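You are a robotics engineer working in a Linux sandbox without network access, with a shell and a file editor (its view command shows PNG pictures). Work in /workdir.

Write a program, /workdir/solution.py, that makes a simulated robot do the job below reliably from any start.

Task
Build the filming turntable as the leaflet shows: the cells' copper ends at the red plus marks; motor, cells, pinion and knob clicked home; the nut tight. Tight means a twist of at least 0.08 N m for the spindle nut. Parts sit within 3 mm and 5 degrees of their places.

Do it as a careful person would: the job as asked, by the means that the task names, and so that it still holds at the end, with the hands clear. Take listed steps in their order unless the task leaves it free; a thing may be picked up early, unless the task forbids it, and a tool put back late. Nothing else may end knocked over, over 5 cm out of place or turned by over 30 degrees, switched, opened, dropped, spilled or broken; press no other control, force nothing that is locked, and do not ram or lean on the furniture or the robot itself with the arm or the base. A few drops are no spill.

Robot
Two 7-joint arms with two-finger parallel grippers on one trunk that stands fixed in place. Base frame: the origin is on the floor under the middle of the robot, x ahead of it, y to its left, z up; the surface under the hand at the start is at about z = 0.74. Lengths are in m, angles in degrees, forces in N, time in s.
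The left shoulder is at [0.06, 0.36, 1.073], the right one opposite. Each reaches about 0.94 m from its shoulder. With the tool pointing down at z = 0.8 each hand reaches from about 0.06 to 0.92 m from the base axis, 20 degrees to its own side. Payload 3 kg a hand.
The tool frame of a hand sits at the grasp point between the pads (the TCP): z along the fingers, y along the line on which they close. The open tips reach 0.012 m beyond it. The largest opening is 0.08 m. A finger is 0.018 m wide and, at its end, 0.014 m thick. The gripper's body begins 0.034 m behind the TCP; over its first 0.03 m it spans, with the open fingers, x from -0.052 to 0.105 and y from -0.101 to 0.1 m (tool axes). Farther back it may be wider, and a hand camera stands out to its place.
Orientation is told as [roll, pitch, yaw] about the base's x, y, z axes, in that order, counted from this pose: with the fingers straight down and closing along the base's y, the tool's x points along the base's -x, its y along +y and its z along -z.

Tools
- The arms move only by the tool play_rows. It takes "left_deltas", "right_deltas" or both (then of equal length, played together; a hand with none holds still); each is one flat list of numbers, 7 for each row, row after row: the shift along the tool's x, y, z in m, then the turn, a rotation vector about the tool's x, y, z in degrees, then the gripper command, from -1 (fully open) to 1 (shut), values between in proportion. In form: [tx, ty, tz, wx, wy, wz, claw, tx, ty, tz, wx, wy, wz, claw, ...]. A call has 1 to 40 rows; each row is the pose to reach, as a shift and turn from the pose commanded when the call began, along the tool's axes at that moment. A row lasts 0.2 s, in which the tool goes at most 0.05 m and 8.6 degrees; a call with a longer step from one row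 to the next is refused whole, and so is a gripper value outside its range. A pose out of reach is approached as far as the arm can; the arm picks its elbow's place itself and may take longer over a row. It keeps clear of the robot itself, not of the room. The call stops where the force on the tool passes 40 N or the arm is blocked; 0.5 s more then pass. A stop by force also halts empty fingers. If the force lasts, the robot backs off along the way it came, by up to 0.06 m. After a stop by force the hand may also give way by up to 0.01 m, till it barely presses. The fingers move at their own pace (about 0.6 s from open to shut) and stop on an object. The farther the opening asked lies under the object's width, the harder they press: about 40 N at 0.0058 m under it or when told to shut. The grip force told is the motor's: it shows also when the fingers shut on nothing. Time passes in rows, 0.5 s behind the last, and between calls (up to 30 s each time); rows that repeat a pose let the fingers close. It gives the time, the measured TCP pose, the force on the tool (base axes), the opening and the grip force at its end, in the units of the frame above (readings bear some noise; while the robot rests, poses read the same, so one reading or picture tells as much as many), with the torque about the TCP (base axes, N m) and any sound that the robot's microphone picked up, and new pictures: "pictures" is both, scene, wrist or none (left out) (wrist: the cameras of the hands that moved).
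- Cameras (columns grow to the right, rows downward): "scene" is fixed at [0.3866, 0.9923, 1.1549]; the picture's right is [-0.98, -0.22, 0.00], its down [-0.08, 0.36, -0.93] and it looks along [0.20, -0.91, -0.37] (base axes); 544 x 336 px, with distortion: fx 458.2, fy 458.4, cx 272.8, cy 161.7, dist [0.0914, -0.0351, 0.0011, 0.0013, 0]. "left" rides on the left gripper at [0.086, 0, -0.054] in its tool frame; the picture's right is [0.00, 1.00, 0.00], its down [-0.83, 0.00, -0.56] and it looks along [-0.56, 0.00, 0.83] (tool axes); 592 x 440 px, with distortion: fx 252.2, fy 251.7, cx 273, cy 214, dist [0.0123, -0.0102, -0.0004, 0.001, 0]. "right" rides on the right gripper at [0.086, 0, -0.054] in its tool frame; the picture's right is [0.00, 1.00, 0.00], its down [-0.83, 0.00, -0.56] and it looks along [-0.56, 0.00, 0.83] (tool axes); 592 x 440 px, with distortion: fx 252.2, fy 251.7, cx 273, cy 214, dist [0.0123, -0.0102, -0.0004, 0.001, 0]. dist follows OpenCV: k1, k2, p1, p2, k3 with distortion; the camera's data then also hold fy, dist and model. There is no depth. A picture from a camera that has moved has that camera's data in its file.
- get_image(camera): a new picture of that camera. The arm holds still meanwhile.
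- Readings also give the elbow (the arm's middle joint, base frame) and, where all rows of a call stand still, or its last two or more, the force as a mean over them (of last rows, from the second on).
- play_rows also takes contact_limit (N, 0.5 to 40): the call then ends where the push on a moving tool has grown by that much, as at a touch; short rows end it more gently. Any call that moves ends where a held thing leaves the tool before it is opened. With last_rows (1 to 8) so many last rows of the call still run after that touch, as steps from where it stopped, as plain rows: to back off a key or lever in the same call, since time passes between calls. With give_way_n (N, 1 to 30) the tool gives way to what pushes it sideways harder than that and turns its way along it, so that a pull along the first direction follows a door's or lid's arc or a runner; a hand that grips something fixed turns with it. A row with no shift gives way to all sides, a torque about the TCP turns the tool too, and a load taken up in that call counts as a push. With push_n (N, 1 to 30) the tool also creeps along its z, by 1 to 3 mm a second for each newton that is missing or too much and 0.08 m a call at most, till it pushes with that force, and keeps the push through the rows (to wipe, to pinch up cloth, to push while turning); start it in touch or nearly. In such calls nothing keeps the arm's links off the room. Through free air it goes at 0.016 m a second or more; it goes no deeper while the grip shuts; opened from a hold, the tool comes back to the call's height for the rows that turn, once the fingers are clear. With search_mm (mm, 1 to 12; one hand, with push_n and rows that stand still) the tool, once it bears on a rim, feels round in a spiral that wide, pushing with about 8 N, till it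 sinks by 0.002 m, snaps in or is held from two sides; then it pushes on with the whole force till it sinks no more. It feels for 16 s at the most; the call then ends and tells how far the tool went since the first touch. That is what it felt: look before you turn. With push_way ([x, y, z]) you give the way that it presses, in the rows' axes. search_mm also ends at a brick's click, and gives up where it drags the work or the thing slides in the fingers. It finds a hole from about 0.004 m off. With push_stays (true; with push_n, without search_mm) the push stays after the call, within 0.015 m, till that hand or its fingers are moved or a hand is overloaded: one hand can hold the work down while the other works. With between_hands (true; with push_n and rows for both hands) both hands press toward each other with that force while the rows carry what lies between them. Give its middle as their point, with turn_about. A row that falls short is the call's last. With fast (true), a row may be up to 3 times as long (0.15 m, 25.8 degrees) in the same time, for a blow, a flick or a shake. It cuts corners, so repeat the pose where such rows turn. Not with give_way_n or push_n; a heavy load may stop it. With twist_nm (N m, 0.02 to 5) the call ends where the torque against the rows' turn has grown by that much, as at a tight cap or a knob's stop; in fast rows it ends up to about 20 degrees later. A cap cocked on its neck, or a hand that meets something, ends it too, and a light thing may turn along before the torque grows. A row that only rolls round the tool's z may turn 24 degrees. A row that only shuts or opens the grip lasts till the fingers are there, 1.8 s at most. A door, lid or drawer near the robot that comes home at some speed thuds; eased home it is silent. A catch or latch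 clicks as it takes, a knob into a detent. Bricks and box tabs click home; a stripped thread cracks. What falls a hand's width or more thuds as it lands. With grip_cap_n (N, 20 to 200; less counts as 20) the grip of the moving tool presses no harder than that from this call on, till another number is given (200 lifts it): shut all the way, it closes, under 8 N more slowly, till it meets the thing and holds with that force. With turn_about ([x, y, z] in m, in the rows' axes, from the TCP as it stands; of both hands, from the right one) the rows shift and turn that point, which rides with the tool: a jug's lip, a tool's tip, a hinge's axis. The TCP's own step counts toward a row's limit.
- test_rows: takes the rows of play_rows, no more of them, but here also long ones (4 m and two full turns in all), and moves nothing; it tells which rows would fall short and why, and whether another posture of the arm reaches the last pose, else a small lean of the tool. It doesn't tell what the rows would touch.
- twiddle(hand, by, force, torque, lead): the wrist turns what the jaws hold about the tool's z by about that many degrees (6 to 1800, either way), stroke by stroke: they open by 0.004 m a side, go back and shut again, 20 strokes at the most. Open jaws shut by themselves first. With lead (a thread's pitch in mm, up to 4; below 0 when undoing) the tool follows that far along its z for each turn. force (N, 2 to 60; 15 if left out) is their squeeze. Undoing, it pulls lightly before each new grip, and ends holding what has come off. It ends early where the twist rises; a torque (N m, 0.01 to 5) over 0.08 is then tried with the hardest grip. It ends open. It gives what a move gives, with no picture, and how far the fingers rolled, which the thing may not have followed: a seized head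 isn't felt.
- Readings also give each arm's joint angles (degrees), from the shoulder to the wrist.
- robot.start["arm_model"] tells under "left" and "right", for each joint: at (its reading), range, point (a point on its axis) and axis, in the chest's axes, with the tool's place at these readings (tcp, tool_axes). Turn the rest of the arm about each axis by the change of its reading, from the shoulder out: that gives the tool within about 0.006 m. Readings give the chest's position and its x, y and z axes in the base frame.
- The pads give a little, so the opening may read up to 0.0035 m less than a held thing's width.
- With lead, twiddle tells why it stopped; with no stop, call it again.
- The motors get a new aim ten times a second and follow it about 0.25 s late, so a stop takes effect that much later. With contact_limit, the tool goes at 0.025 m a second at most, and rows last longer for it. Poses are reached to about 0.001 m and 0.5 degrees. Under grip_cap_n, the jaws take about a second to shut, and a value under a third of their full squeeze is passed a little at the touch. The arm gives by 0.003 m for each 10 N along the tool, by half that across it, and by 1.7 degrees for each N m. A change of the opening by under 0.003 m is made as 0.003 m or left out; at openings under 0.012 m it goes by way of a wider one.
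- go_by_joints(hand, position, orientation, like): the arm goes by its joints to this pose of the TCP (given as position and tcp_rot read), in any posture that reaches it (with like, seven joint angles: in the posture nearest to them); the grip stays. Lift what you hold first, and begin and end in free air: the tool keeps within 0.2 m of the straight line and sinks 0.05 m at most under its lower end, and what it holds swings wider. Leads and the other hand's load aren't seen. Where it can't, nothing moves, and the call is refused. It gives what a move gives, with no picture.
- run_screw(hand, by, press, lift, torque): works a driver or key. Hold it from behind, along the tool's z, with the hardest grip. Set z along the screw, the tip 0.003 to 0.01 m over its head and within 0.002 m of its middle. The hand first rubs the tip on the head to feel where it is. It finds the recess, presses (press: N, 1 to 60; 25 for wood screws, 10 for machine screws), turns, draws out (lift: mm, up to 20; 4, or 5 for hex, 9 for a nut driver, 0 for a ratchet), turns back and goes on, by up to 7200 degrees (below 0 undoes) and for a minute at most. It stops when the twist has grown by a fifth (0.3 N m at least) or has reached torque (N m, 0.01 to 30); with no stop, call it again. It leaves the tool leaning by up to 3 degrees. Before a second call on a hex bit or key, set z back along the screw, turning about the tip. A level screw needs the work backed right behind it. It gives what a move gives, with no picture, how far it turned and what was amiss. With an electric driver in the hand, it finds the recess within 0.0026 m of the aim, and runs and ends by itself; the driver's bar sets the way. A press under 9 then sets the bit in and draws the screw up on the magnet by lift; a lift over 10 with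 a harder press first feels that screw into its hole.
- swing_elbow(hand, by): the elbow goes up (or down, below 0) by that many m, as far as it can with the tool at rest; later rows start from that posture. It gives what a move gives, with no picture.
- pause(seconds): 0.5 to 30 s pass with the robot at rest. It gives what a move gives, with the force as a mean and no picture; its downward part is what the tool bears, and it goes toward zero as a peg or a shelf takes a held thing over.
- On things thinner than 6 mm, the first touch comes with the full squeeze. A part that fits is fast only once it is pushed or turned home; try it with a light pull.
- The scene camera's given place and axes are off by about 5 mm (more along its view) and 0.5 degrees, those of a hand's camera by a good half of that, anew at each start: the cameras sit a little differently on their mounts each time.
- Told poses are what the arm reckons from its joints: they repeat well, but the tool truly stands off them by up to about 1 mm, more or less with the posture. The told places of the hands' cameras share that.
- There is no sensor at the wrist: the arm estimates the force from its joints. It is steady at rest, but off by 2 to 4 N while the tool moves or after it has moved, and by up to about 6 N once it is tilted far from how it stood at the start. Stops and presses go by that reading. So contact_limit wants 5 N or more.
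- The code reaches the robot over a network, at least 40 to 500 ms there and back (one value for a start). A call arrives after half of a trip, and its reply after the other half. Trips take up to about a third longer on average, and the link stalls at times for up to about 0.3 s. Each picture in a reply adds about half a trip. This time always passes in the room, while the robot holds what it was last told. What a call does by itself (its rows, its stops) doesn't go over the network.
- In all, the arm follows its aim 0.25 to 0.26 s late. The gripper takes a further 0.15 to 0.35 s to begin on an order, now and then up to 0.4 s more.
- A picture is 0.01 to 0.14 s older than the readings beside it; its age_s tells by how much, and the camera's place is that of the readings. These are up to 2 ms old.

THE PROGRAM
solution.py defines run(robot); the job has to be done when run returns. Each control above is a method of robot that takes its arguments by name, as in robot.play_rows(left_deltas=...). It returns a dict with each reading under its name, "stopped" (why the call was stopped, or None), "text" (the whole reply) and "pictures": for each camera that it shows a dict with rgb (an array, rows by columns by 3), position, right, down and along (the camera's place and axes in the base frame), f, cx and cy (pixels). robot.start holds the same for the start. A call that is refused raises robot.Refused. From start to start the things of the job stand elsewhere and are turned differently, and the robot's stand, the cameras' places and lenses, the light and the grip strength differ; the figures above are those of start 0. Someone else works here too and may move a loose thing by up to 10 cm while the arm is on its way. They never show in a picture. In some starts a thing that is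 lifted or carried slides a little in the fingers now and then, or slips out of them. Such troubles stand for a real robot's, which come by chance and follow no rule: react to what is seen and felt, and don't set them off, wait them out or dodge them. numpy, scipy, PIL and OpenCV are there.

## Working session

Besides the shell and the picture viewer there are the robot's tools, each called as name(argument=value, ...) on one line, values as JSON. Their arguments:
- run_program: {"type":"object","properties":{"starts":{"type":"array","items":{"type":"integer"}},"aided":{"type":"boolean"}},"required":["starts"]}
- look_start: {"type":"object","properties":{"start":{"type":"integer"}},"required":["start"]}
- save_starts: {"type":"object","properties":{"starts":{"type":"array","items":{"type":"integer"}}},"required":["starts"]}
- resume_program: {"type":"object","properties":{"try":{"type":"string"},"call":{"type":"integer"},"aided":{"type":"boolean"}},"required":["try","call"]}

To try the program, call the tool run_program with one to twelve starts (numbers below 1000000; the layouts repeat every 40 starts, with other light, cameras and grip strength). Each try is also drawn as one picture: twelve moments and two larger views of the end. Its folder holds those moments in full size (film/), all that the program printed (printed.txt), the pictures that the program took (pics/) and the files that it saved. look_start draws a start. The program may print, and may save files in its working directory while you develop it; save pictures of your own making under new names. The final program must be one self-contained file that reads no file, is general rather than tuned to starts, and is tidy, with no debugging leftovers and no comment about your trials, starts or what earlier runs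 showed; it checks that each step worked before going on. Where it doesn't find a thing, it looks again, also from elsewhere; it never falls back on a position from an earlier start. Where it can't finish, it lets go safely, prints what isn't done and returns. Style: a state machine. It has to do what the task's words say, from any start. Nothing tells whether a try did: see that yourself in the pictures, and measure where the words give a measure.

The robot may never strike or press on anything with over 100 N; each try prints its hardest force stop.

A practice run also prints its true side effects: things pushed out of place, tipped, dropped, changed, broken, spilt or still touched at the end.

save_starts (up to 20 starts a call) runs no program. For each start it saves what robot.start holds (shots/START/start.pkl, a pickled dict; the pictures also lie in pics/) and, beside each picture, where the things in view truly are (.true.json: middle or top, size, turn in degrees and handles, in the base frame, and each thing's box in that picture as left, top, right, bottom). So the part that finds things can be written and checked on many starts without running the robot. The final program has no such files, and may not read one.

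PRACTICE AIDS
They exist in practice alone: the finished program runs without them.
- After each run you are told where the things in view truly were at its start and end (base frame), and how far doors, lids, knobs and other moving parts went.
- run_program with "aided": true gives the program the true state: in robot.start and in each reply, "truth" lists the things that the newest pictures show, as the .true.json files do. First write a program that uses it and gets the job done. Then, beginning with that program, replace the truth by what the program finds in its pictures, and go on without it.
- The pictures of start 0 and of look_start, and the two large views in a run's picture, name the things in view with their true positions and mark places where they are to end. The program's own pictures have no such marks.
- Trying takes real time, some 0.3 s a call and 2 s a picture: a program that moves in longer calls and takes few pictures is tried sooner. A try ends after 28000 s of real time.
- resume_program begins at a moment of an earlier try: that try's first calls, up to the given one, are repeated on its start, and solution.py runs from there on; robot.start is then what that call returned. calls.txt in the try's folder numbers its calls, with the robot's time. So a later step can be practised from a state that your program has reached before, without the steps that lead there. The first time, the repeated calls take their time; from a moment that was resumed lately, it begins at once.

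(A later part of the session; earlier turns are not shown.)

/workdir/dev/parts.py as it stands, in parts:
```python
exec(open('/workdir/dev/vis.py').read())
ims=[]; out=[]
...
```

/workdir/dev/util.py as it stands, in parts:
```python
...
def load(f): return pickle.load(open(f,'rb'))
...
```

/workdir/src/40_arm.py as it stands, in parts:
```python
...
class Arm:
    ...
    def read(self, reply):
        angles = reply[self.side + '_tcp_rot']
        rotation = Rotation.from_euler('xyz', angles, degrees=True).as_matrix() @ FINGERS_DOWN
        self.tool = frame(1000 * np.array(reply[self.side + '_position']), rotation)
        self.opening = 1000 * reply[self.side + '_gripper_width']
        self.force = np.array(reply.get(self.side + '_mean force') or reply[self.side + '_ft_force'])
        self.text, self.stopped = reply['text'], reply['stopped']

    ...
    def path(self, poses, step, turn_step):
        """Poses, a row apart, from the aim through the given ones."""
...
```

```bash
cd /workdir && cat src/40_arm.py dev/vis.py dev/collect.py dev/build.sh dev/pr.sh
```

```text
# ---------------------------------------------------------------------------------------------
# The arms
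# ---------------------------------------------------------------------------------------------

FINGERS_DOWN = np.diag([-1.0, 1.0, -1.0])
FULL_OPENING = 80.0
TRAVEL_Z = 875.0
CAMERA_PLACE = np.array([86.0, 0, -54])
CAMERA_ALONG = np.array([-0.5625, 0, 0.8268])


def hand_rotation(yaw, pitch=0.0):
    """Fingers down; the camera looks toward the yaw, and a positive pitch raises it."""
    return turn(Z * yaw) @ turn(Y * pitch) @ FINGERS_DOWN


def looking_pose(target, distance, yaw, pitch=0.0):
    rotation = hand_rotation(yaw, pitch)
    return frame(target - rotation @ (CAMERA_ALONG * distance + CAMERA_PLACE), rotation)


class Arm:
    """One arm with its hand and camera. It keeps track of the pose that was last commanded."""

    def __init__(self, robot, side):
        self.robot, self.side = robot, side
        self.sign = 1 if side == 'left' else -1
        model = robot.start['arm_model'][side]
        self.shoulder = 1000 * (np.array(robot.start['chest position']) + model['point'][0])
        self.lens = Lens()
        self.read(robot.start)
        self.aim, self.aim_readings = self.tool, 1
        self.asked_opening = min(self.opening, FULL_OPENING)

    def read(self, reply):
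        angles = reply[self.side + '_tcp_rot']
        rotation = Rotation.from_euler('xyz', angles, degrees=True).as_matrix() @ FINGERS_DOWN
        self.tool = frame(1000 * np.array(reply[self.side + '_position']), rotation)
        self.opening = 1000 * reply[self.side + '_gripper_width']
        self.force = np.array(reply.get(self.side + '_mean force') or reply[self.side + '_ft_force'])
        self.text, self.stopped = reply['text'], reply['stopped']

    def call(self, name, **arguments):
        reply = getattr(self.robot, name)(**arguments)
        self.read(reply)
        return reply

    def forget_aim(self):
        self.aim, self.aim_readings = self.tool, 0

    def split(self, pose):
        """A pose as place, lean (a rotation vector) and yaw within the wrist's travel."""
        lean = swing(-Z, pose[:3, 2])
        yaw = heading(-(lean.T @ pose[:3, 0]))
        middle = heading(pose[:3, 3] - self.shoulder) - 45 * self.sign
        return np.r_[pose[:3, 3], turn_vector(lean), wrap(yaw, middle)]

    def strain(self, pose):
        """Below 1 where the arm reaches the pose with room to spare; lower is easier."""
        span = pose[:3, 3] - 207 * pose[:3, 2] - self.shoulder
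        along = span @ pose[:3, 2]
        stretch = np.hypot(np.sqrt(span @ span - along * along) - 88, along)
        middle = heading(pose[:3, 3] - self.shoulder) - 45 * self.sign
        twist = abs(self.split(pose)[6] - middle)
        return max((stretch - 560) / 150, (420 - stretch) / 130, (twist - 70) / 70, 0)

    def path(self, poses, step, turn_step):
        """Poses, a row apart, from the aim through the given ones."""
        last = self.split(self.aim)
        for pose in poses:
            goal = self.split(pose)
            change = goal - last
            count = max(1, np.linalg.norm(change[:3]) / step,
                        (np.linalg.norm(change[3:6]) + abs(change[6])) / turn_step)
            for share in np.linspace(0, 1, int(np.ceil(count)) + 1)[1:]:
                state = last + share * change
                yield frame(state[:3], turn(state[3:6]) @ hand_rotation(state[6]))
            last = goal

    def play(self, poses, **options):
        """One call of rows. False if it was stopped or fell short."""
        back, rows = inverse(self.aim), []
        for pose in poses:
            relative = back @ pose
            rows += [*relative[:3, 3] / 1000, *turn_vector(relative[:3, :3]),
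                     1 - 2 * self.asked_opening / FULL_OPENING]
        self.call('play_rows', **{self.side + '_deltas': [float(v) for v in rows]}, **options)
        if self.stopped or 'out of reach' in self.text or 'push_n' in options:
            self.forget_aim()
            return not self.stopped and 'out of reach' not in self.text
        self.aim = poses[-1]
        return True

    def move(self, *poses, opening=None, step=40.0, **options):
        """Goes through the poses in straight lines. False if it didn't get there."""
        if opening is not None:
            self.asked_opening = float(np.clip(opening, 0, FULL_OPENING))
        rows = list(self.path(poses, step, 8.0)) + [poses[-1]]
        size = 20 if abs(self.split(poses[-1])[6] - self.split(self.aim)[6]) > 130 else 40
        for first in range(0, len(rows), size):
            if not self.play(rows[first:first + size], **options):
                return False
        self.aim_readings += 1
        error = self.tool[:3, 3] - self.aim[:3, 3]
        if np.linalg.norm(error) > 2:
            self.aim_readings = 1
        share = 1 / min(self.aim_readings, 8)
        off = turn(share * turn_vector(self.tool[:3, :3] @ self.aim[:3, :3].T))
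        self.aim = frame(self.aim[:3, 3] + share * error, off @ self.aim[:3, :3])
        return True

    def travel(self, pose, height=TRAVEL_Z, **options):
        """Goes up, across and down."""
        def raised(p):
            return shifted(p, Z * max(0.0, height - p[2, 3]))
        return self.move(raised(self.aim), raised(pose), pose, **options)

    def set_opening(self, opening):
        self.asked_opening = float(np.clip(opening, 0, FULL_OPENING))
        self.play([self.aim] * 4)

    def park(self):
        self.travel(frame((330, 370 * self.sign, 1000), hand_rotation(0)))

    def look(self):
        picture = self.robot.get_image(camera=self.side)['pictures'][self.side]
        return View(picture, self.lens, self.tool, self.opening)


import sys,glob,pickle,time; sys.path.insert(0,'/workdir/dev')
exec(''.join(open(f).read() for f in sorted(glob.glob('/workdir/src/*.py'))))
from util import grid
np.set_printoptions(precision=2,suppress=True,linewidth=200)
RUNS=sorted(glob.glob('/workdir/runs/*/data.pkl'))
SH={'motor':MOTOR,'cell':CELL,'pinion':PINION,'small gear':SMALL_GEAR,'large gear':LARGE_GEAR,'roller':ROLLER,'knob':KNOB,'platter':PLATTER,'nut':NUT,'plinth':PLINTH}
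def loadrun(f,cal=False):
    d=pickle.load(open(f,'rb')); L={'left':Lens(),'right':Lens()}
    if cal:
        for s,(e,w) in pickle.load(open(f.replace('data.pkl','cal.pkl'),'rb'))['lens'].items(): L[s].error,L[s].white=e,w
    for x in d: x['view']=View(x['picture'],L[x['side']],x['tool'],x['opening']); del x['picture']
    return d,L
def truth(d,name):
    for x in d:
        for t in x['truth']:
            if name in t['name']: return np.array(t['centre'])*1000,t
def overlay(view,things,centre=None,half=None,size=300,mask=False):
    if centre is None: c=np.array([view.size[0]/2,view.size[1]/2]); half=view.size[0]/2
    else: c=view.pixels(np.array(centre)); half=half*view.focal[0]/carry(inverse(view.pose),centre)[2]
    k=size/(2*half); h=size if centre is not None else int(size*view.size[1]/view.size[0])
    M=np.array([[-k,0,size/2+k*c[0]],[0,-k,h/2+k*c[1]]])
    img=view.image*(0.6+0.4*view.clear[...,None]) if mask else view.image
    im=cv2.warpAffine(img,M,(size,h),flags=cv2.INTER_CUBIC)
    im=(im*min(2.0,235/max(np.percentile(im,99),1))).clip(0,255).astype(np.uint8)
    for shape,pose in things:
        p,_=shape.edges(carry(inverse(pose),view.eye))
        for q in view.pixels(carry(pose,p))@M[:,:2].T+M[:,2]:
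            if abs(q).max()<5000: cv2.circle(im,(int(q[0]*16),int(q[1]*16)),10,(255,255,0),-1,cv2.LINE_AA,4)
    return im

import pickle
NAMES={'gear motor':'motor','green cell':'cell','brass pinion':'pinion','small gear':'small gear','large gear':'large gear','orange roller':'roller','speed knob':'knob','black platter':'platter','spindle nut':'nut','display plinth':'plinth'}
def run(robot):
    arms={s:Arm(robot,s) for s in ('left','right')}
    data=[]; truth={}
    def shot(arm,tag):
        r=robot.get_image(camera=arm.side)
        data.append(dict(tag=tag,side=arm.side,picture=r['pictures'][arm.side],tool=arm.tool,opening=arm.opening,truth=r['truth']))
        return r['truth']
    seen=list(robot.start['truth'])
    for side,other in (('right','left'),('left','right')):
        arm=arms[side]; arms[other].park()
        for x,y in ((480,280),(720,280),(700,0) if side=='right' else (480,0)):
            if not arm.move(frame((x,y*arm.sign,1010),hand_rotation(0,12))): print('short survey',x,y,arm.text[-300:])
            seen=shot(arm,'survey')+seen
        H=np.array([t for t in seen if 'housing' in t['name']][0]['centre'])*1000+[18,0,-20]
        az=heading(H-arm.shoulder)
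        for yaw,pitch,d in ((-40,0,190),(20,0,230),(80,20,200),(150,0,190)):
            if not arm.move(looking_pose(H,d,az-arm.sign*yaw,pitch)): print('short',side,yaw,arm.strain(looking_pose(H,d,az-arm.sign*yaw,pitch)))
            shot(arm,'housing')
        want=['gear motor','brass pinion','small gear','large gear','speed knob','spindle nut','display plinth'] if side=='right' else ['green cell','orange roller','black platter']
        for n in want:
            done=[]
            for t in seen:
                c=np.array(t['centre'])*1000
                if t['name']!=n or any(np.linalg.norm(c-o)<15 for o in done) or len(done)>={'green cell':2,'orange roller':2}.get(n,1): continue
                done.append(c); az=heading(c-arm.shoulder)
                for k,dy in enumerate((-40,40)):
                    d=200 if 'platter' in n else 160 if 'plinth' in n else 140
                    for pitch,dd in ((0,0),(-10,15),(-20,40),(-25,90),(-28,150)):
                        p=looking_pose(c,d+dd,az+dy,pitch)
                        if arm.strain(p)<1: break
                    ok=arm.travel(p,height=850) if k==0 else arm.move(p)
                    if not ok: print('short',n,arm.strain(p),arm.stopped)
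                    shot(arm,(NAMES[n],c))
    pickle.dump(data,open('data.pkl','wb'))
#!/bin/bash
cd /workdir; cat src/*.py "$@" > solution.py; python3 -c "import ast;ast.parse(open('solution.py').read())"
#!/bin/bash
# print the newest run's output without the boilerplate
d=${1:-$(ls -d /workdir/runs/* | tail -1)}
sed -E "s/stopped in row ([0-9]+) \((left|right) hand\): the force on the tool changed by as much as was asked; the commanded pose now lies on the row's line, as far along as the tool got/TOUCH\1/g; s/(left|right) joints allow a turn about the tool's z of: \[[^]]*\]//g; s/array//g" $d/printed.txt
```

```bash
cd /workdir && cat dev/exp.py dev/util.py dev/parts.py dev/cal.py; ls runs/012_start8 runs/013_start8 runs/015_start8; cat > /tmp/inhand.py <<'E'
exec(open('/workdir/dev/vis.py').read())
ims=[]
for r,v in ((12,3),(12,6),(13,4),(13,6),(13,12),(13,14),(14,7),(14,11),(15,3),(15,8),(15,16),(15,20),(15,25),(17,13)):
    d=pickle.load(open(f'/workdir/runs/{r:03d}_start8/v{v:02d}.pkl','rb'))
    im=d['picture']['rgb'][::-1,::-1].copy()
    im=cv2.resize(im[20:300,150:490],None,fx=1.15,fy=1.15,interpolation=cv2.INTER_CUBIC)
    cv2.putText(im,f'{r}/{v} z{d["tool"][2,3]-748:.0f}',(5,20),0,0.6,(255,255,0),2)
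    ims.append(im)
while len(ims)%4: ims.append(0*ims[0])
cv2.imwrite('/workdir/tmp/a.png',np.vstack([np.hstack(ims[i:i+4]) for i in range(0,len(ims),4)])[...,::-1])
E
python3 /tmp/inhand.py
```

```text
import pickle
np.set_printoptions(precision=1,suppress=True,linewidth=200)
class Lab:
    def __init__(s,robot,H):
        s.robot=robot; s.L=Arm(robot,'left'); s.R=Arm(robot,'right'); s.H=np.array([*H,748.0]); s.n=0
    def truth(s,arm=None,name=None,near=None):
        r=s.robot.get_image(camera=arm.side if arm else 'scene')
        s.T=r['truth']
        if arm:
            s.n+=1; pickle.dump(dict(picture=r['pictures'][arm.side],tool=arm.tool,opening=arm.opening,truth=r['truth'],side=arm.side),open(f'v{s.n:02d}.pkl','wb'))
        if name:
            c=[t for t in s.T if name in t['name']]
            if not c: return None
            if near is not None: c.sort(key=lambda t:np.linalg.norm(np.array(t['centre'])*1000-near))
            return np.array(c[0]['centre'])*1000,c[0]
    def tell(s,arm,name,near=None):
        r=s.truth(arm,name,near)
        print('   truth',name,None if r is None else (r[0]-s.H,'tilt',r[1]['tilt'],'yaw',r[1]['yaw']),[ (np.array(t['centre'])*1000-s.H+[18,0,0],t['yaw'],t['tilt']) for t in s.T if 'housing' in t['name']])
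    def say(s,arm,lab):
        extra=[l[:34] if l.startswith('stopped in row') and 'changed by as much' in l else l for l in arm.text.split('\n') if not l.startswith(('left joints','right joints','left_','right_','chest','time_s','pictures','truth','stops so far'))]
        print(lab,arm.tool[:3,3]-s.H,'F',arm.force,'w %.1f'%arm.opening,*extra)
    def pick(s,arm,name,guess,yaw,dz,width,opening=None,pitch=0,cap=200):
        c=np.array(guess,float)
        for i in range(4):
            R=hand_rotation(yaw,pitch)
            arm.travel(frame(c+Z*(dz+40),R),opening=opening or width+16)
            r=s.truth(arm,name,c) or s.truth(None,name,c)
            moved=np.linalg.norm(r[0]-c); c=r[0]
            if moved<3: break
        arm.move(frame(c+Z*(dz+15),R)); arm.move(frame(c+Z*dz,R),step=4,contact_limit=8)
        arm.asked_opening=0; arm.play([arm.aim]*2,grip_cap_n=cap); arm.play([arm.aim]*4)
        s.say(arm,'grip '+name)
        arm.move(shifted(arm.aim,Z*40),step=10)
        r=s.truth(arm,name,c+Z*40)
        off=inverse(arm.tool)@np.r_[r[0],1]
        print('   in hand',off[:3],r[1]['tilt'],'w',arm.opening)
        return off[:3]
    def press(s,a,name,forces,near=None,**kw):
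        for n in forces:
            a.play([a.aim]*6,push_n=n,**kw); s.say(a,f'push {n}')
            if 'heard' in a.text: break
        s.tell(a,name,near)
    def leave(s,a,opening,name,near=None):
        a.set_opening(opening); s.say(a,'open')
        a.move(shifted(a.aim,Z*50),step=10); s.say(a,'up'); s.tell(a,name,near)
    def search(s,a,name,part,off,R,above,n,mm=3,near=None):
        seat=part-R@off
        a.travel(frame(seat+Z*(above+4),R),height=s.H[2]+110)
        a.move(frame(seat-Z*1,R),step=1,contact_limit=6); s.say(a,f'down z {a.tool[2,3]-seat[2]:.1f}')
        t=a.robot.pause(seconds=0.5)['time_s']
        r=a.call('play_rows',**{a.side+'_deltas':[0,0,0,0,0,0,1]*4},push_n=n,search_mm=mm,push_way=[float(v) for v in R.T@-Z]); a.forget_aim()
        s.say(a,f'search z {a.tool[2,3]-seat[2]:.1f} t {r["time_s"]-t:.1f}')
        s.tell(a,name,near)
    def housing(s,arm=None):
        c,t=s.truth(arm,'housing'); yaw=t['yaw']+90
        s.P=level_frame(c[0],c[1],748,yaw)@frame(X*18); s.yaw=yaw; s.H=s.P[:3,3]; return s.P
    def lower(s,a,name,part,off,R,above,near=None,height=110):
        seat=part-R@off
        a.travel(frame(seat+Z*(above+4),R),height=s.H[2]+height)
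        a.move(frame(seat-Z*2,R),step=1,contact_limit=6); s.say(a,f'down z {a.tool[2,3]-seat[2]:.1f}')
        s.tell(a,name,near)
        return a.tool[2,3]-seat[2]
import numpy as np, cv2, pickle, glob, json
from PIL import Image
def load(f): return pickle.load(open(f,'rb'))
def Kof(p): return np.array([[p['f'],0,p['cx']],[0,p.get('fy',p['f']),p['cy']],[0,0,1.]])
def proj(p,X):
    X=np.asarray(X,float); sh=X.shape[:-1]
    Rm=np.array([p['right'],p['down'],p['along']])
    c=(X.reshape(-1,3)-p['position'])@Rm.T
    x=c[:,0]/c[:,2]; y=c[:,1]/c[:,2]; k1,k2,p1,p2,k3=p['dist']; r2=x*x+y*y
    f=1+k1*r2+k2*r2*r2+k3*r2**3
    xd=x*f+2*p1*x*y+p2*(r2+2*x*x); yd=y*f+p1*(r2+2*y*y)+2*p2*x*y
    return np.stack([p['f']*xd+p['cx'],p['fy']*yd+p['cy']],-1).reshape(sh+(2,))
def ray(p,uv):
    n=cv2.undistortPoints(np.array(uv,float).reshape(-1,1,2),Kof(p),np.array(p['dist'],float)).reshape(-1,2)
    d=n[:,:1]*p['right']+n[:,1:]*p['down']+p['along']
    return d/np.linalg.norm(d,axis=1,keepdims=True)
def plane(p,o,ex,ey,w,h,res,interp=cv2.INTER_CUBIC):
    u,v=np.meshgrid((np.arange(w)-w/2+.5)*res,(np.arange(h)-h/2+.5)*res)
    X=np.array(o)+u[...,None]*np.array(ex)+v[...,None]*np.array(ey)
    q=proj(p,X).astype(np.float32)
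    return cv2.remap(p['rgb'],q[...,0],q[...,1],interp)
def top(p,o,half,res=0.0002):
    n=int(2*half/res)
    return plane(p,o,[0,-1,0],[-1,0,0],n,n,res)
def grid(ims,nc,f):
    h=max(i.shape[0] for i in ims); w=max(i.shape[1] for i in ims); nr=-(-len(ims)//nc)
    W=np.zeros((nr*h,nc*w,3),np.uint8)
    for k,i in enumerate(ims): W[k//nc*h:k//nc*h+i.shape[0],k%nc*w:k%nc*w+i.shape[1]]=i
    Image.fromarray(W).save(f)
def zoom(im,s): return cv2.resize(im,None,fx=s,fy=s,interpolation=cv2.INTER_CUBIC)
def loadpng(f):
    p=json.load(open(f[:-4]+'.json'))
    for k in ('position','right','down','along','dist'): p[k]=np.array(p[k],float)
    p['rgb']=np.array(Image.open(f).convert('RGB')); return p
exec(open('/workdir/dev/vis.py').read())
ims=[]; out=[]
for f in RUNS:
    d,L=loadrun(f,True); close=[x for x in d if not isinstance(x['tag'],str)]; seen=set()
    for a,b in zip(close[::2],close[1::2]):
        name,c=a['tag']
        if len(sys.argv)>1 and name not in sys.argv[1:]: continue
        T=[t for t in a['truth'] if np.linalg.norm(np.array(t['centre'])*1000-c)<3]
        if not T: continue
        views=[a['view'],b['view']]; [v.layers for v in views]; t=time.time()
        e,q,P=find_pose(SH[name],views,c+[2,-1.5,1])
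        print(f[-16:-9],f'{name:11s} ev {e:6.0f} q {q:.2f}',P[:3,3]-c,'tilt %.1f'%angle_between(P[:3,2],Z),'head %.0f'%heading(P[:3,2]),'true',T[0]['tilt'],T[0]['yaw'],'%.1fs'%(time.time()-t))
        out.append((f,name,d.index(a) if 0 else [i for i,x in enumerate(d) if x is a][0],P,T[0]))
        if name not in seen: ims.append(overlay(views[0],[(SH[name],P)],P[:3,3],np.abs(SH[name].cloud).max()*1.35,150))
        seen.add(name)
        for v in views: v.renew()
    if len(sys.argv)==1:
        while len(ims)%10: ims.append(ims[-1]*0)
grid(ims,10,'tmp/a.png')
if len(sys.argv)==1: pickle.dump(out,open('tmp/poses.pkl','wb'))
exec(open('/workdir/dev/vis.py').read())
for f in RUNS:
    if len(sys.argv)>1 and not any(a in f for a in sys.argv[1:]): continue
    d,L=loadrun(f); Ht=truth(d,'housing')[0]*[1,1,0]+[18,0,748]; out={'lens':{},'housing':{}}
    t=time.time()
    for side in ('right','left'):
        sv=[x['view'] for x in d if x['side']==side and x['tag'] in ('survey',)]
        hv=[x['view'] for x in d if x['side']==side and x['tag']=='housing']
        balance_white(sv)
        if side=='right': H=spot_housing(sv); print(f[-20:-9],'spot',H[:3,3]-Ht,heading(H[:3,0]))
        H=calibrate(hv,H)
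        print('   ',side,H[:3,3]-Ht,'%.2f'%heading(H[:3,0]),L[side].error,L[side].white.round(),'wob %.2f'%np.std(calibrate.values[10:]))
        out['lens'][side]=(L[side].error,L[side].white); out['housing'][side]=H
    sv=[x['view'] for x in d if x['tag'] in ('survey','survey2')]
    for v in sv: v.renew()
    B=spot_board(sv,H); out['board']=B
    print('    board',B[:3,3]-Ht,'%.2f'%heading(B[:3,0]),'%.1f s'%(time.time()-t))
    pickle.dump(out,open(f.replace('data.pkl','cal.pkl'),'wb'))
runs/012_start8:
calls.txt
film
film.png
pics
printed.txt
solution.py
v01.pkl
v02.pkl
v03.pkl
v04.pkl
v05.pkl
v06.pkl
v07.pkl
v08.pkl
v09.pkl
v10.pkl

runs/013_start8:
calls.txt
film
film.png
pics
printed.txt
solution.py
v01.pkl
v02.pkl
v03.pkl
v04.pkl
v05.pkl
v06.pkl
v07.pkl
v08.pkl
v09.pkl
v10.pkl
v11.pkl
v12.pkl
v13.pkl
v14.pkl
v15.pkl
v16.pkl

runs/015_start8:
calls.txt
film
film.png
pics
printed.txt
solution.py
v01.pkl
v02.pkl
v03.pkl
v04.pkl
v05.pkl
v06.pkl
v07.pkl
v08.pkl
v09.pkl
v10.pkl
v11.pkl
v12.pkl
v13.pkl
v14.pkl
v15.pkl
v16.pkl
v17.pkl
v18.pkl
v19.pkl
v20.pkl
v21.pkl
v22.pkl
v23.pkl
v24.pkl
v25.pkl
```

View /workdir/tmp/a.png

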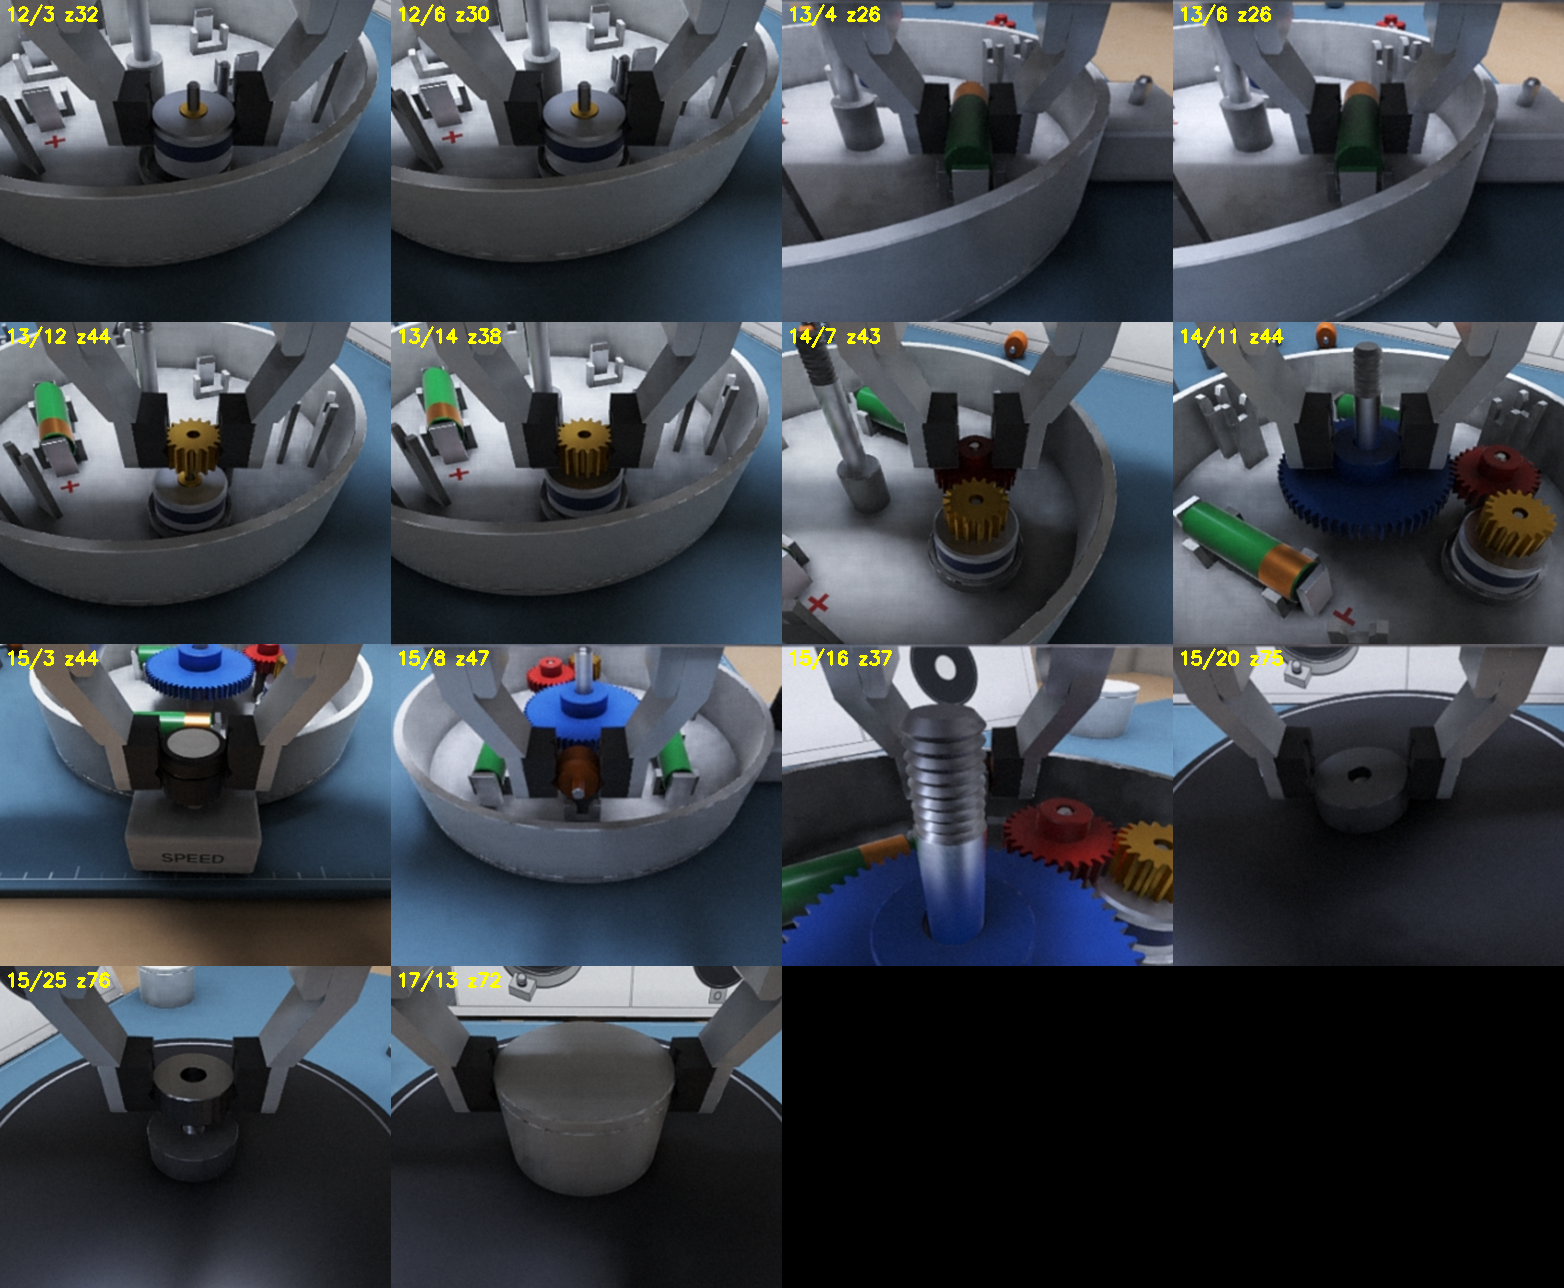

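```bash
cd /workdir && df -h . | tail -1; du -sh runs shots; nproc; cat dev/tab.py; cat > dev/layouts.py <<'E'
import json,glob,numpy as np
def layout(s):
    T=[]
    for f in sorted(glob.glob(f'/workdir/shots/{s}/**/*.true.json',recursive=True)):
        d=json.load(open(f)); d=d if isinstance(d,list) else d.get('things',d)
        for t in d:
            if not any(t['name']==o['name'] and np.allclose(t['centre'],o['centre'],atol=0.002) for o in T): T.append(t)
    return T
E
python3 - <<'E'
import sys; sys.path.insert(0,'/workdir/dev')
from layouts import *
import collections
D=collections.defaultdict(list)
for s in range(40):
    for t in layout(s): D[t['name']].append((t.get('tilt'),round(t['centre'][2]*1000-748),s))
for n,v in D.items(): print(n,len(v),sorted(collections.Counter((a,b) for a,b,c in v).items()) if 'cell' not in n and 'roller' not in n else sorted(collections.Counter(b for a,b,c in v).items()))
print(layout(0)[0])
E
dev/pr.sh runs/016_start8 | tail -12 | cut -c1-420; dev/pr.sh runs/017_start8 | head -30 | cut -c1-330
```

```text
/dev/vda        252G  2.1G   80G   3% /
587M	runs
120M	shots
2
import json,glob,pickle
import numpy as np
for s in range(40):
    T={}
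    things=[]
    for c in ('scene','left','right'):
        for t in json.load(open(f'shots/{s}/pics/000_{c}.true.json'))['things']:
            k=(t['name'],tuple(t['centre']))
            if k not in T: T[k]=t
    d=pickle.load(open(f'shots/{s}/start.pkl','rb'))
    print('==',s,d['left_position'],d['right_position'],d['chest position'],np.round(d['pictures']['scene']['position'],2), d['pictures']['left']['f'], d['pictures']['left']['rgb'].shape)
    if s<8:
      for k,t in sorted(T.items()): print('   ',t['name'],t['centre'],t['size'],t['yaw'],t['tilt'],t['foot_top_z'])
    else:
      for k,t in sorted(T.items()):
        if 'housing' in k[0] or 'board' in k[0]: print('   ',t['name'],t['centre'],t['size'],t['yaw'],t['tilt'],t['foot_top_z'])
small gear 40 [((0, -2), 14), ((0, 6), 20), ((0, 13), 1), ((18, 2), 1), ((22, 3), 1), ((23, 3), 2), ((24, 3), 1)]
large gear 40 [((0, 7), 31), ((0, 14), 7), ((8, 11), 1), ((14, 6), 1)]
orange roller 120 [(8, 119), (14, 1)]
black platter 40 [((0, 15), 8), ((4, 12), 1), ((4, 13), 4), ((4, 14), 1), ((4, 15), 1), ((6, 10), 1), ((7, 10), 2), ((7, 11), 9), ((7, 12), 1), ((8, 12), 1), ((8, 13), 2), ((8, 14), 7), ((8, 15), 2)]
display plinth 40 [((0, 16), 40)]
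gear motor 40 [((0, 5), 14), ((0, 13), 23), ((20, 9), 1), ((21, 9), 1), ((25, 9), 1)]
green cell 80 [(-1, 7), (4, 3), (7, 41), (11, 28), (12, 1)]
brass pinion 40 [((0, 11), 40)]
speed knob 40 [((0, 0), 3), ((0, 8), 33), ((25, 4), 1), ((90, 3), 3)]
spindle nut 40 [((0, 6), 38), ((39, 3), 1), ((45, 3), 1)]
turntable housing 40 [((0, 32), 40)]
blue kit board 40 [((0, 5), 40)]
turntable leaflet 16 [((0, 125), 16)]
{'name': 'small gear', 'centre': [0.499, -0.08, 0.746], 'size': [0.027, 0.026, 0.012], 'yaw': -61.0, 'tilt': 0, 'foot_top_z': [0.74, 0.752]}
twiddle 360 t=455.4 [ 0.2 -0.6 74.7] F [ 0.7  0.7 -0. ] w 39.2 fingers rolled: 360.0 strokes: 3
[-0.1, 0.0, -60.3] [-0.12, -0.01, -0.1] ['left_mean force', 'right_mean force', 'fingers rolled', 'strokes']
   truth nut (([ 0. , -0.4, 67. ]), 'tilt', 0, 'yaw', 61.0) [(([ 0. ,  0.6, 32. ]), -92.0, 0)]
twiddle 720 t=506.4 [ 0.1 -0.1 72. ] F [0.6 1.1 0.4] w 39.2 fingers rolled: 720.0 strokes: 5
[0.4, 0.3, -60.8] [-0.06, 0.08, -0.07] ['left_mean force', 'right_mean force', 'fingers rolled', 'strokes']
   truth nut (([ 0. , -0.4, 64. ]), 'tilt', 0, 'yaw', 59.0) [(([ 0. ,  0.6, 32. ]), -92.0, 0)]
twiddle 1080 t=578.2 [ 0.1 -0.7 68.7] F [-1.4  0.9  1.5] w 39.4 fingers rolled: 897.0 strokes: 7 stopped: the twist at the wrist rose to the torque asked for
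[0.8, 0.0, -11.1] [-0.16, -0.13, -0.01] ['left_mean force', 'right_mean force', 'fingers rolled', 'strokes']
   truth nut (([ 0. , -0.4, 61. ]), 'tilt', 0, 'yaw', -118.0) [(([ 0. ,  0.6, 32. ]), -92.0, 0)]
twiddle 720 t=591.0 [ 0.5 -0.7 68.7] F [-0.6  0.1  0.5] w 38.4 fingers rolled: 0.0 strokes: 2 stopped: the twist at the wrist rose to the torque asked for
[0.5, -0.1, -11.8] [-0.05, -0.1, 0.06] ['left_mean force', 'right_mean force', 'fingers rolled', 'strokes']
   truth nut (([ 0. , -0.4, 61. ]), 'tilt', 0, 'yaw', -119.0) [(([ 0. ,  0.6, 32. ]), -93.0, 0)]
shut [ 0.4 -0.6 68.8] F [-1.7 -0.4 -1.6] w 24.0
push [ 0.5 -0.6 68.8] F [-8.  -5.  14.3] w 24.0
twist 0.08 [ 0.6 -0.4 68.6] F [-1.7  0.2  0.6] w 24.0 stopped in row 2 (right hand): the torque grew by the amount asked; the commanded pose is now the measured one
     [0.06, -0.04, 0.12] [-0.1, 0.0, 59.9] [-0.13, -0.07, -0.03] [-0.12, -0.06, -0.02]
   truth nut (([ 0. , -0.4, 61. ]), 'tilt', 0, 'yaw', -119.0) [(([ 0. ,  0.6, 32. ]), -93.0, 0)]
twist 0.12 [ 0.5 -0.2 68.1] F [-1.2 -0.5 -0.6] w 24.2 stopped in row 2 (right hand): the torque grew by the amount asked; the commanded pose is now the measured one
     [-0.2, -0.04, 0.17] [-0.3, -0.2, 59.3] [-0.04, -0.04, -0.05] [-0.04, -0.05, -0.03]
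   truth nut (([ 0. , -0.4, 61. ]), 'tilt', 0, 'yaw', -119.0) [(([ 0. ,  0.6, 32. ]), -93.0, 0)]
twist 0.16 [ 0.6  0.  67.9] F [-1.5  0.4  2.3] w 24.2 stopped in row 2 (right hand): the torque grew by the amount asked; the commanded pose is now the measured one
     [-0.17, 0.0, 0.11] [-0.6, -0.4, 58.9] [-0.06, -0.12, 0.02] [-0.05, -0.1, 0.02]
   truth nut (([ 0. , -0.4, 61. ]), 'tilt', 0, 'yaw', -119.0) [(([ 0. ,  0.6, 32. ]), -92.0, 0)]
twist 0.2 [ 0.7  0.1 67.9] F [-1.5  2.4  1.7] w 24.2 stopped in row 2 (right hand): the torque grew by the amount asked; the commanded pose is now the measured one
     [-0.13, -0.04, 0.19] [-0.6, -0.6, 58.8] [-0.24, -0.13, 0.04] [-0.21, -0.12, 0.07]
   truth nut (([ 0. , -0.4, 61. ]), 'tilt', 0, 'yaw', -119.0) [(([ 1. ,  0.6, 32. ]), -92.0, 0)]
twist 0.3 [ 2.5  1.4 67.9] F [-1.4 -0.1  2.1] w 25.0 stopped in row 13 (right hand): the torque grew by the amount asked; the commanded pose is now the measured one
     [-0.26, -0.07, 0.19] [-0.3, -0.9, 41.2] [-0.18, -0.09, 0.18] [-0.17, -0.07, 0.17]
   truth nut (([ 1. , -0.4, 61. ]), 'tilt', 0, 'yaw', -119.0) [(([ 1. ,  0.6, 32. ]), -93.0, 0)]
twist 0.45 [ 7.9  1.4 67.7] F [ 7.8 -1.9 13. ] w 24.6
     [-0.26, 0.04, 0.2] [0.2, -1.6, 12.0] [-0.33, 0.1, 0.31] [-0.3, 0.11, 0.28]
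   truth nut (([ 1. , -0.4, 61. ]), 'tilt', 0, 'yaw', -119.0) [(([ 1. ,  0.6, 32. ]), -93.0, 0)]
twist 0.7 [11.5 -0.2 66.4] F [-1.  -2.   0.7] w 0.0 stopped in row 17 (right hand): the held thing left the tool; the commanded pose is now the measured one
     [-0.18, 0.19, 0.21] [0.2, -1.1, -10.7] [0.02, -0.07, 0.09] [0.04, -0.09, 0.08]
   truth nut (([-10. ,   4.6,  61. ]), 'tilt', 0, 'yaw', -115.0) [(([-10. ,   5.6,  32. ]), -92.0, 0)]
twist 1.0 [14.8 -3.9 66.4] F [ -1.7 -11.   14.5] w 0.0
     [-0.19, -0.14, 0.17] [0.4, -1.0, -40.5] [-0.36, 0.05, 0.19] [-0.33, 0.03, 0.18]
   truth nut (([-10. ,   4.6,  61. ]), 'tilt', 0, 'yaw', -115.0) [(([-10. ,   5.6,  32. ]), -92.0, 0)]
open [15.  -3.6 66.4] F [-1.   1.9  0.8] w 40.0
up [ 14.5  -3.8 109.5] F [-0.3  1.1  0.6] w 40.0
   truth nut (([-10. ,   5.6,  61. ]), 'tilt', 0, 'yaw', -115.0) [(([-10. ,   5.6,  32. ]), -92.0, 0)]
grip plinth [ 146.1 -212.3   30.1] F [-2.1  0.6  1.1] w 55.2
```

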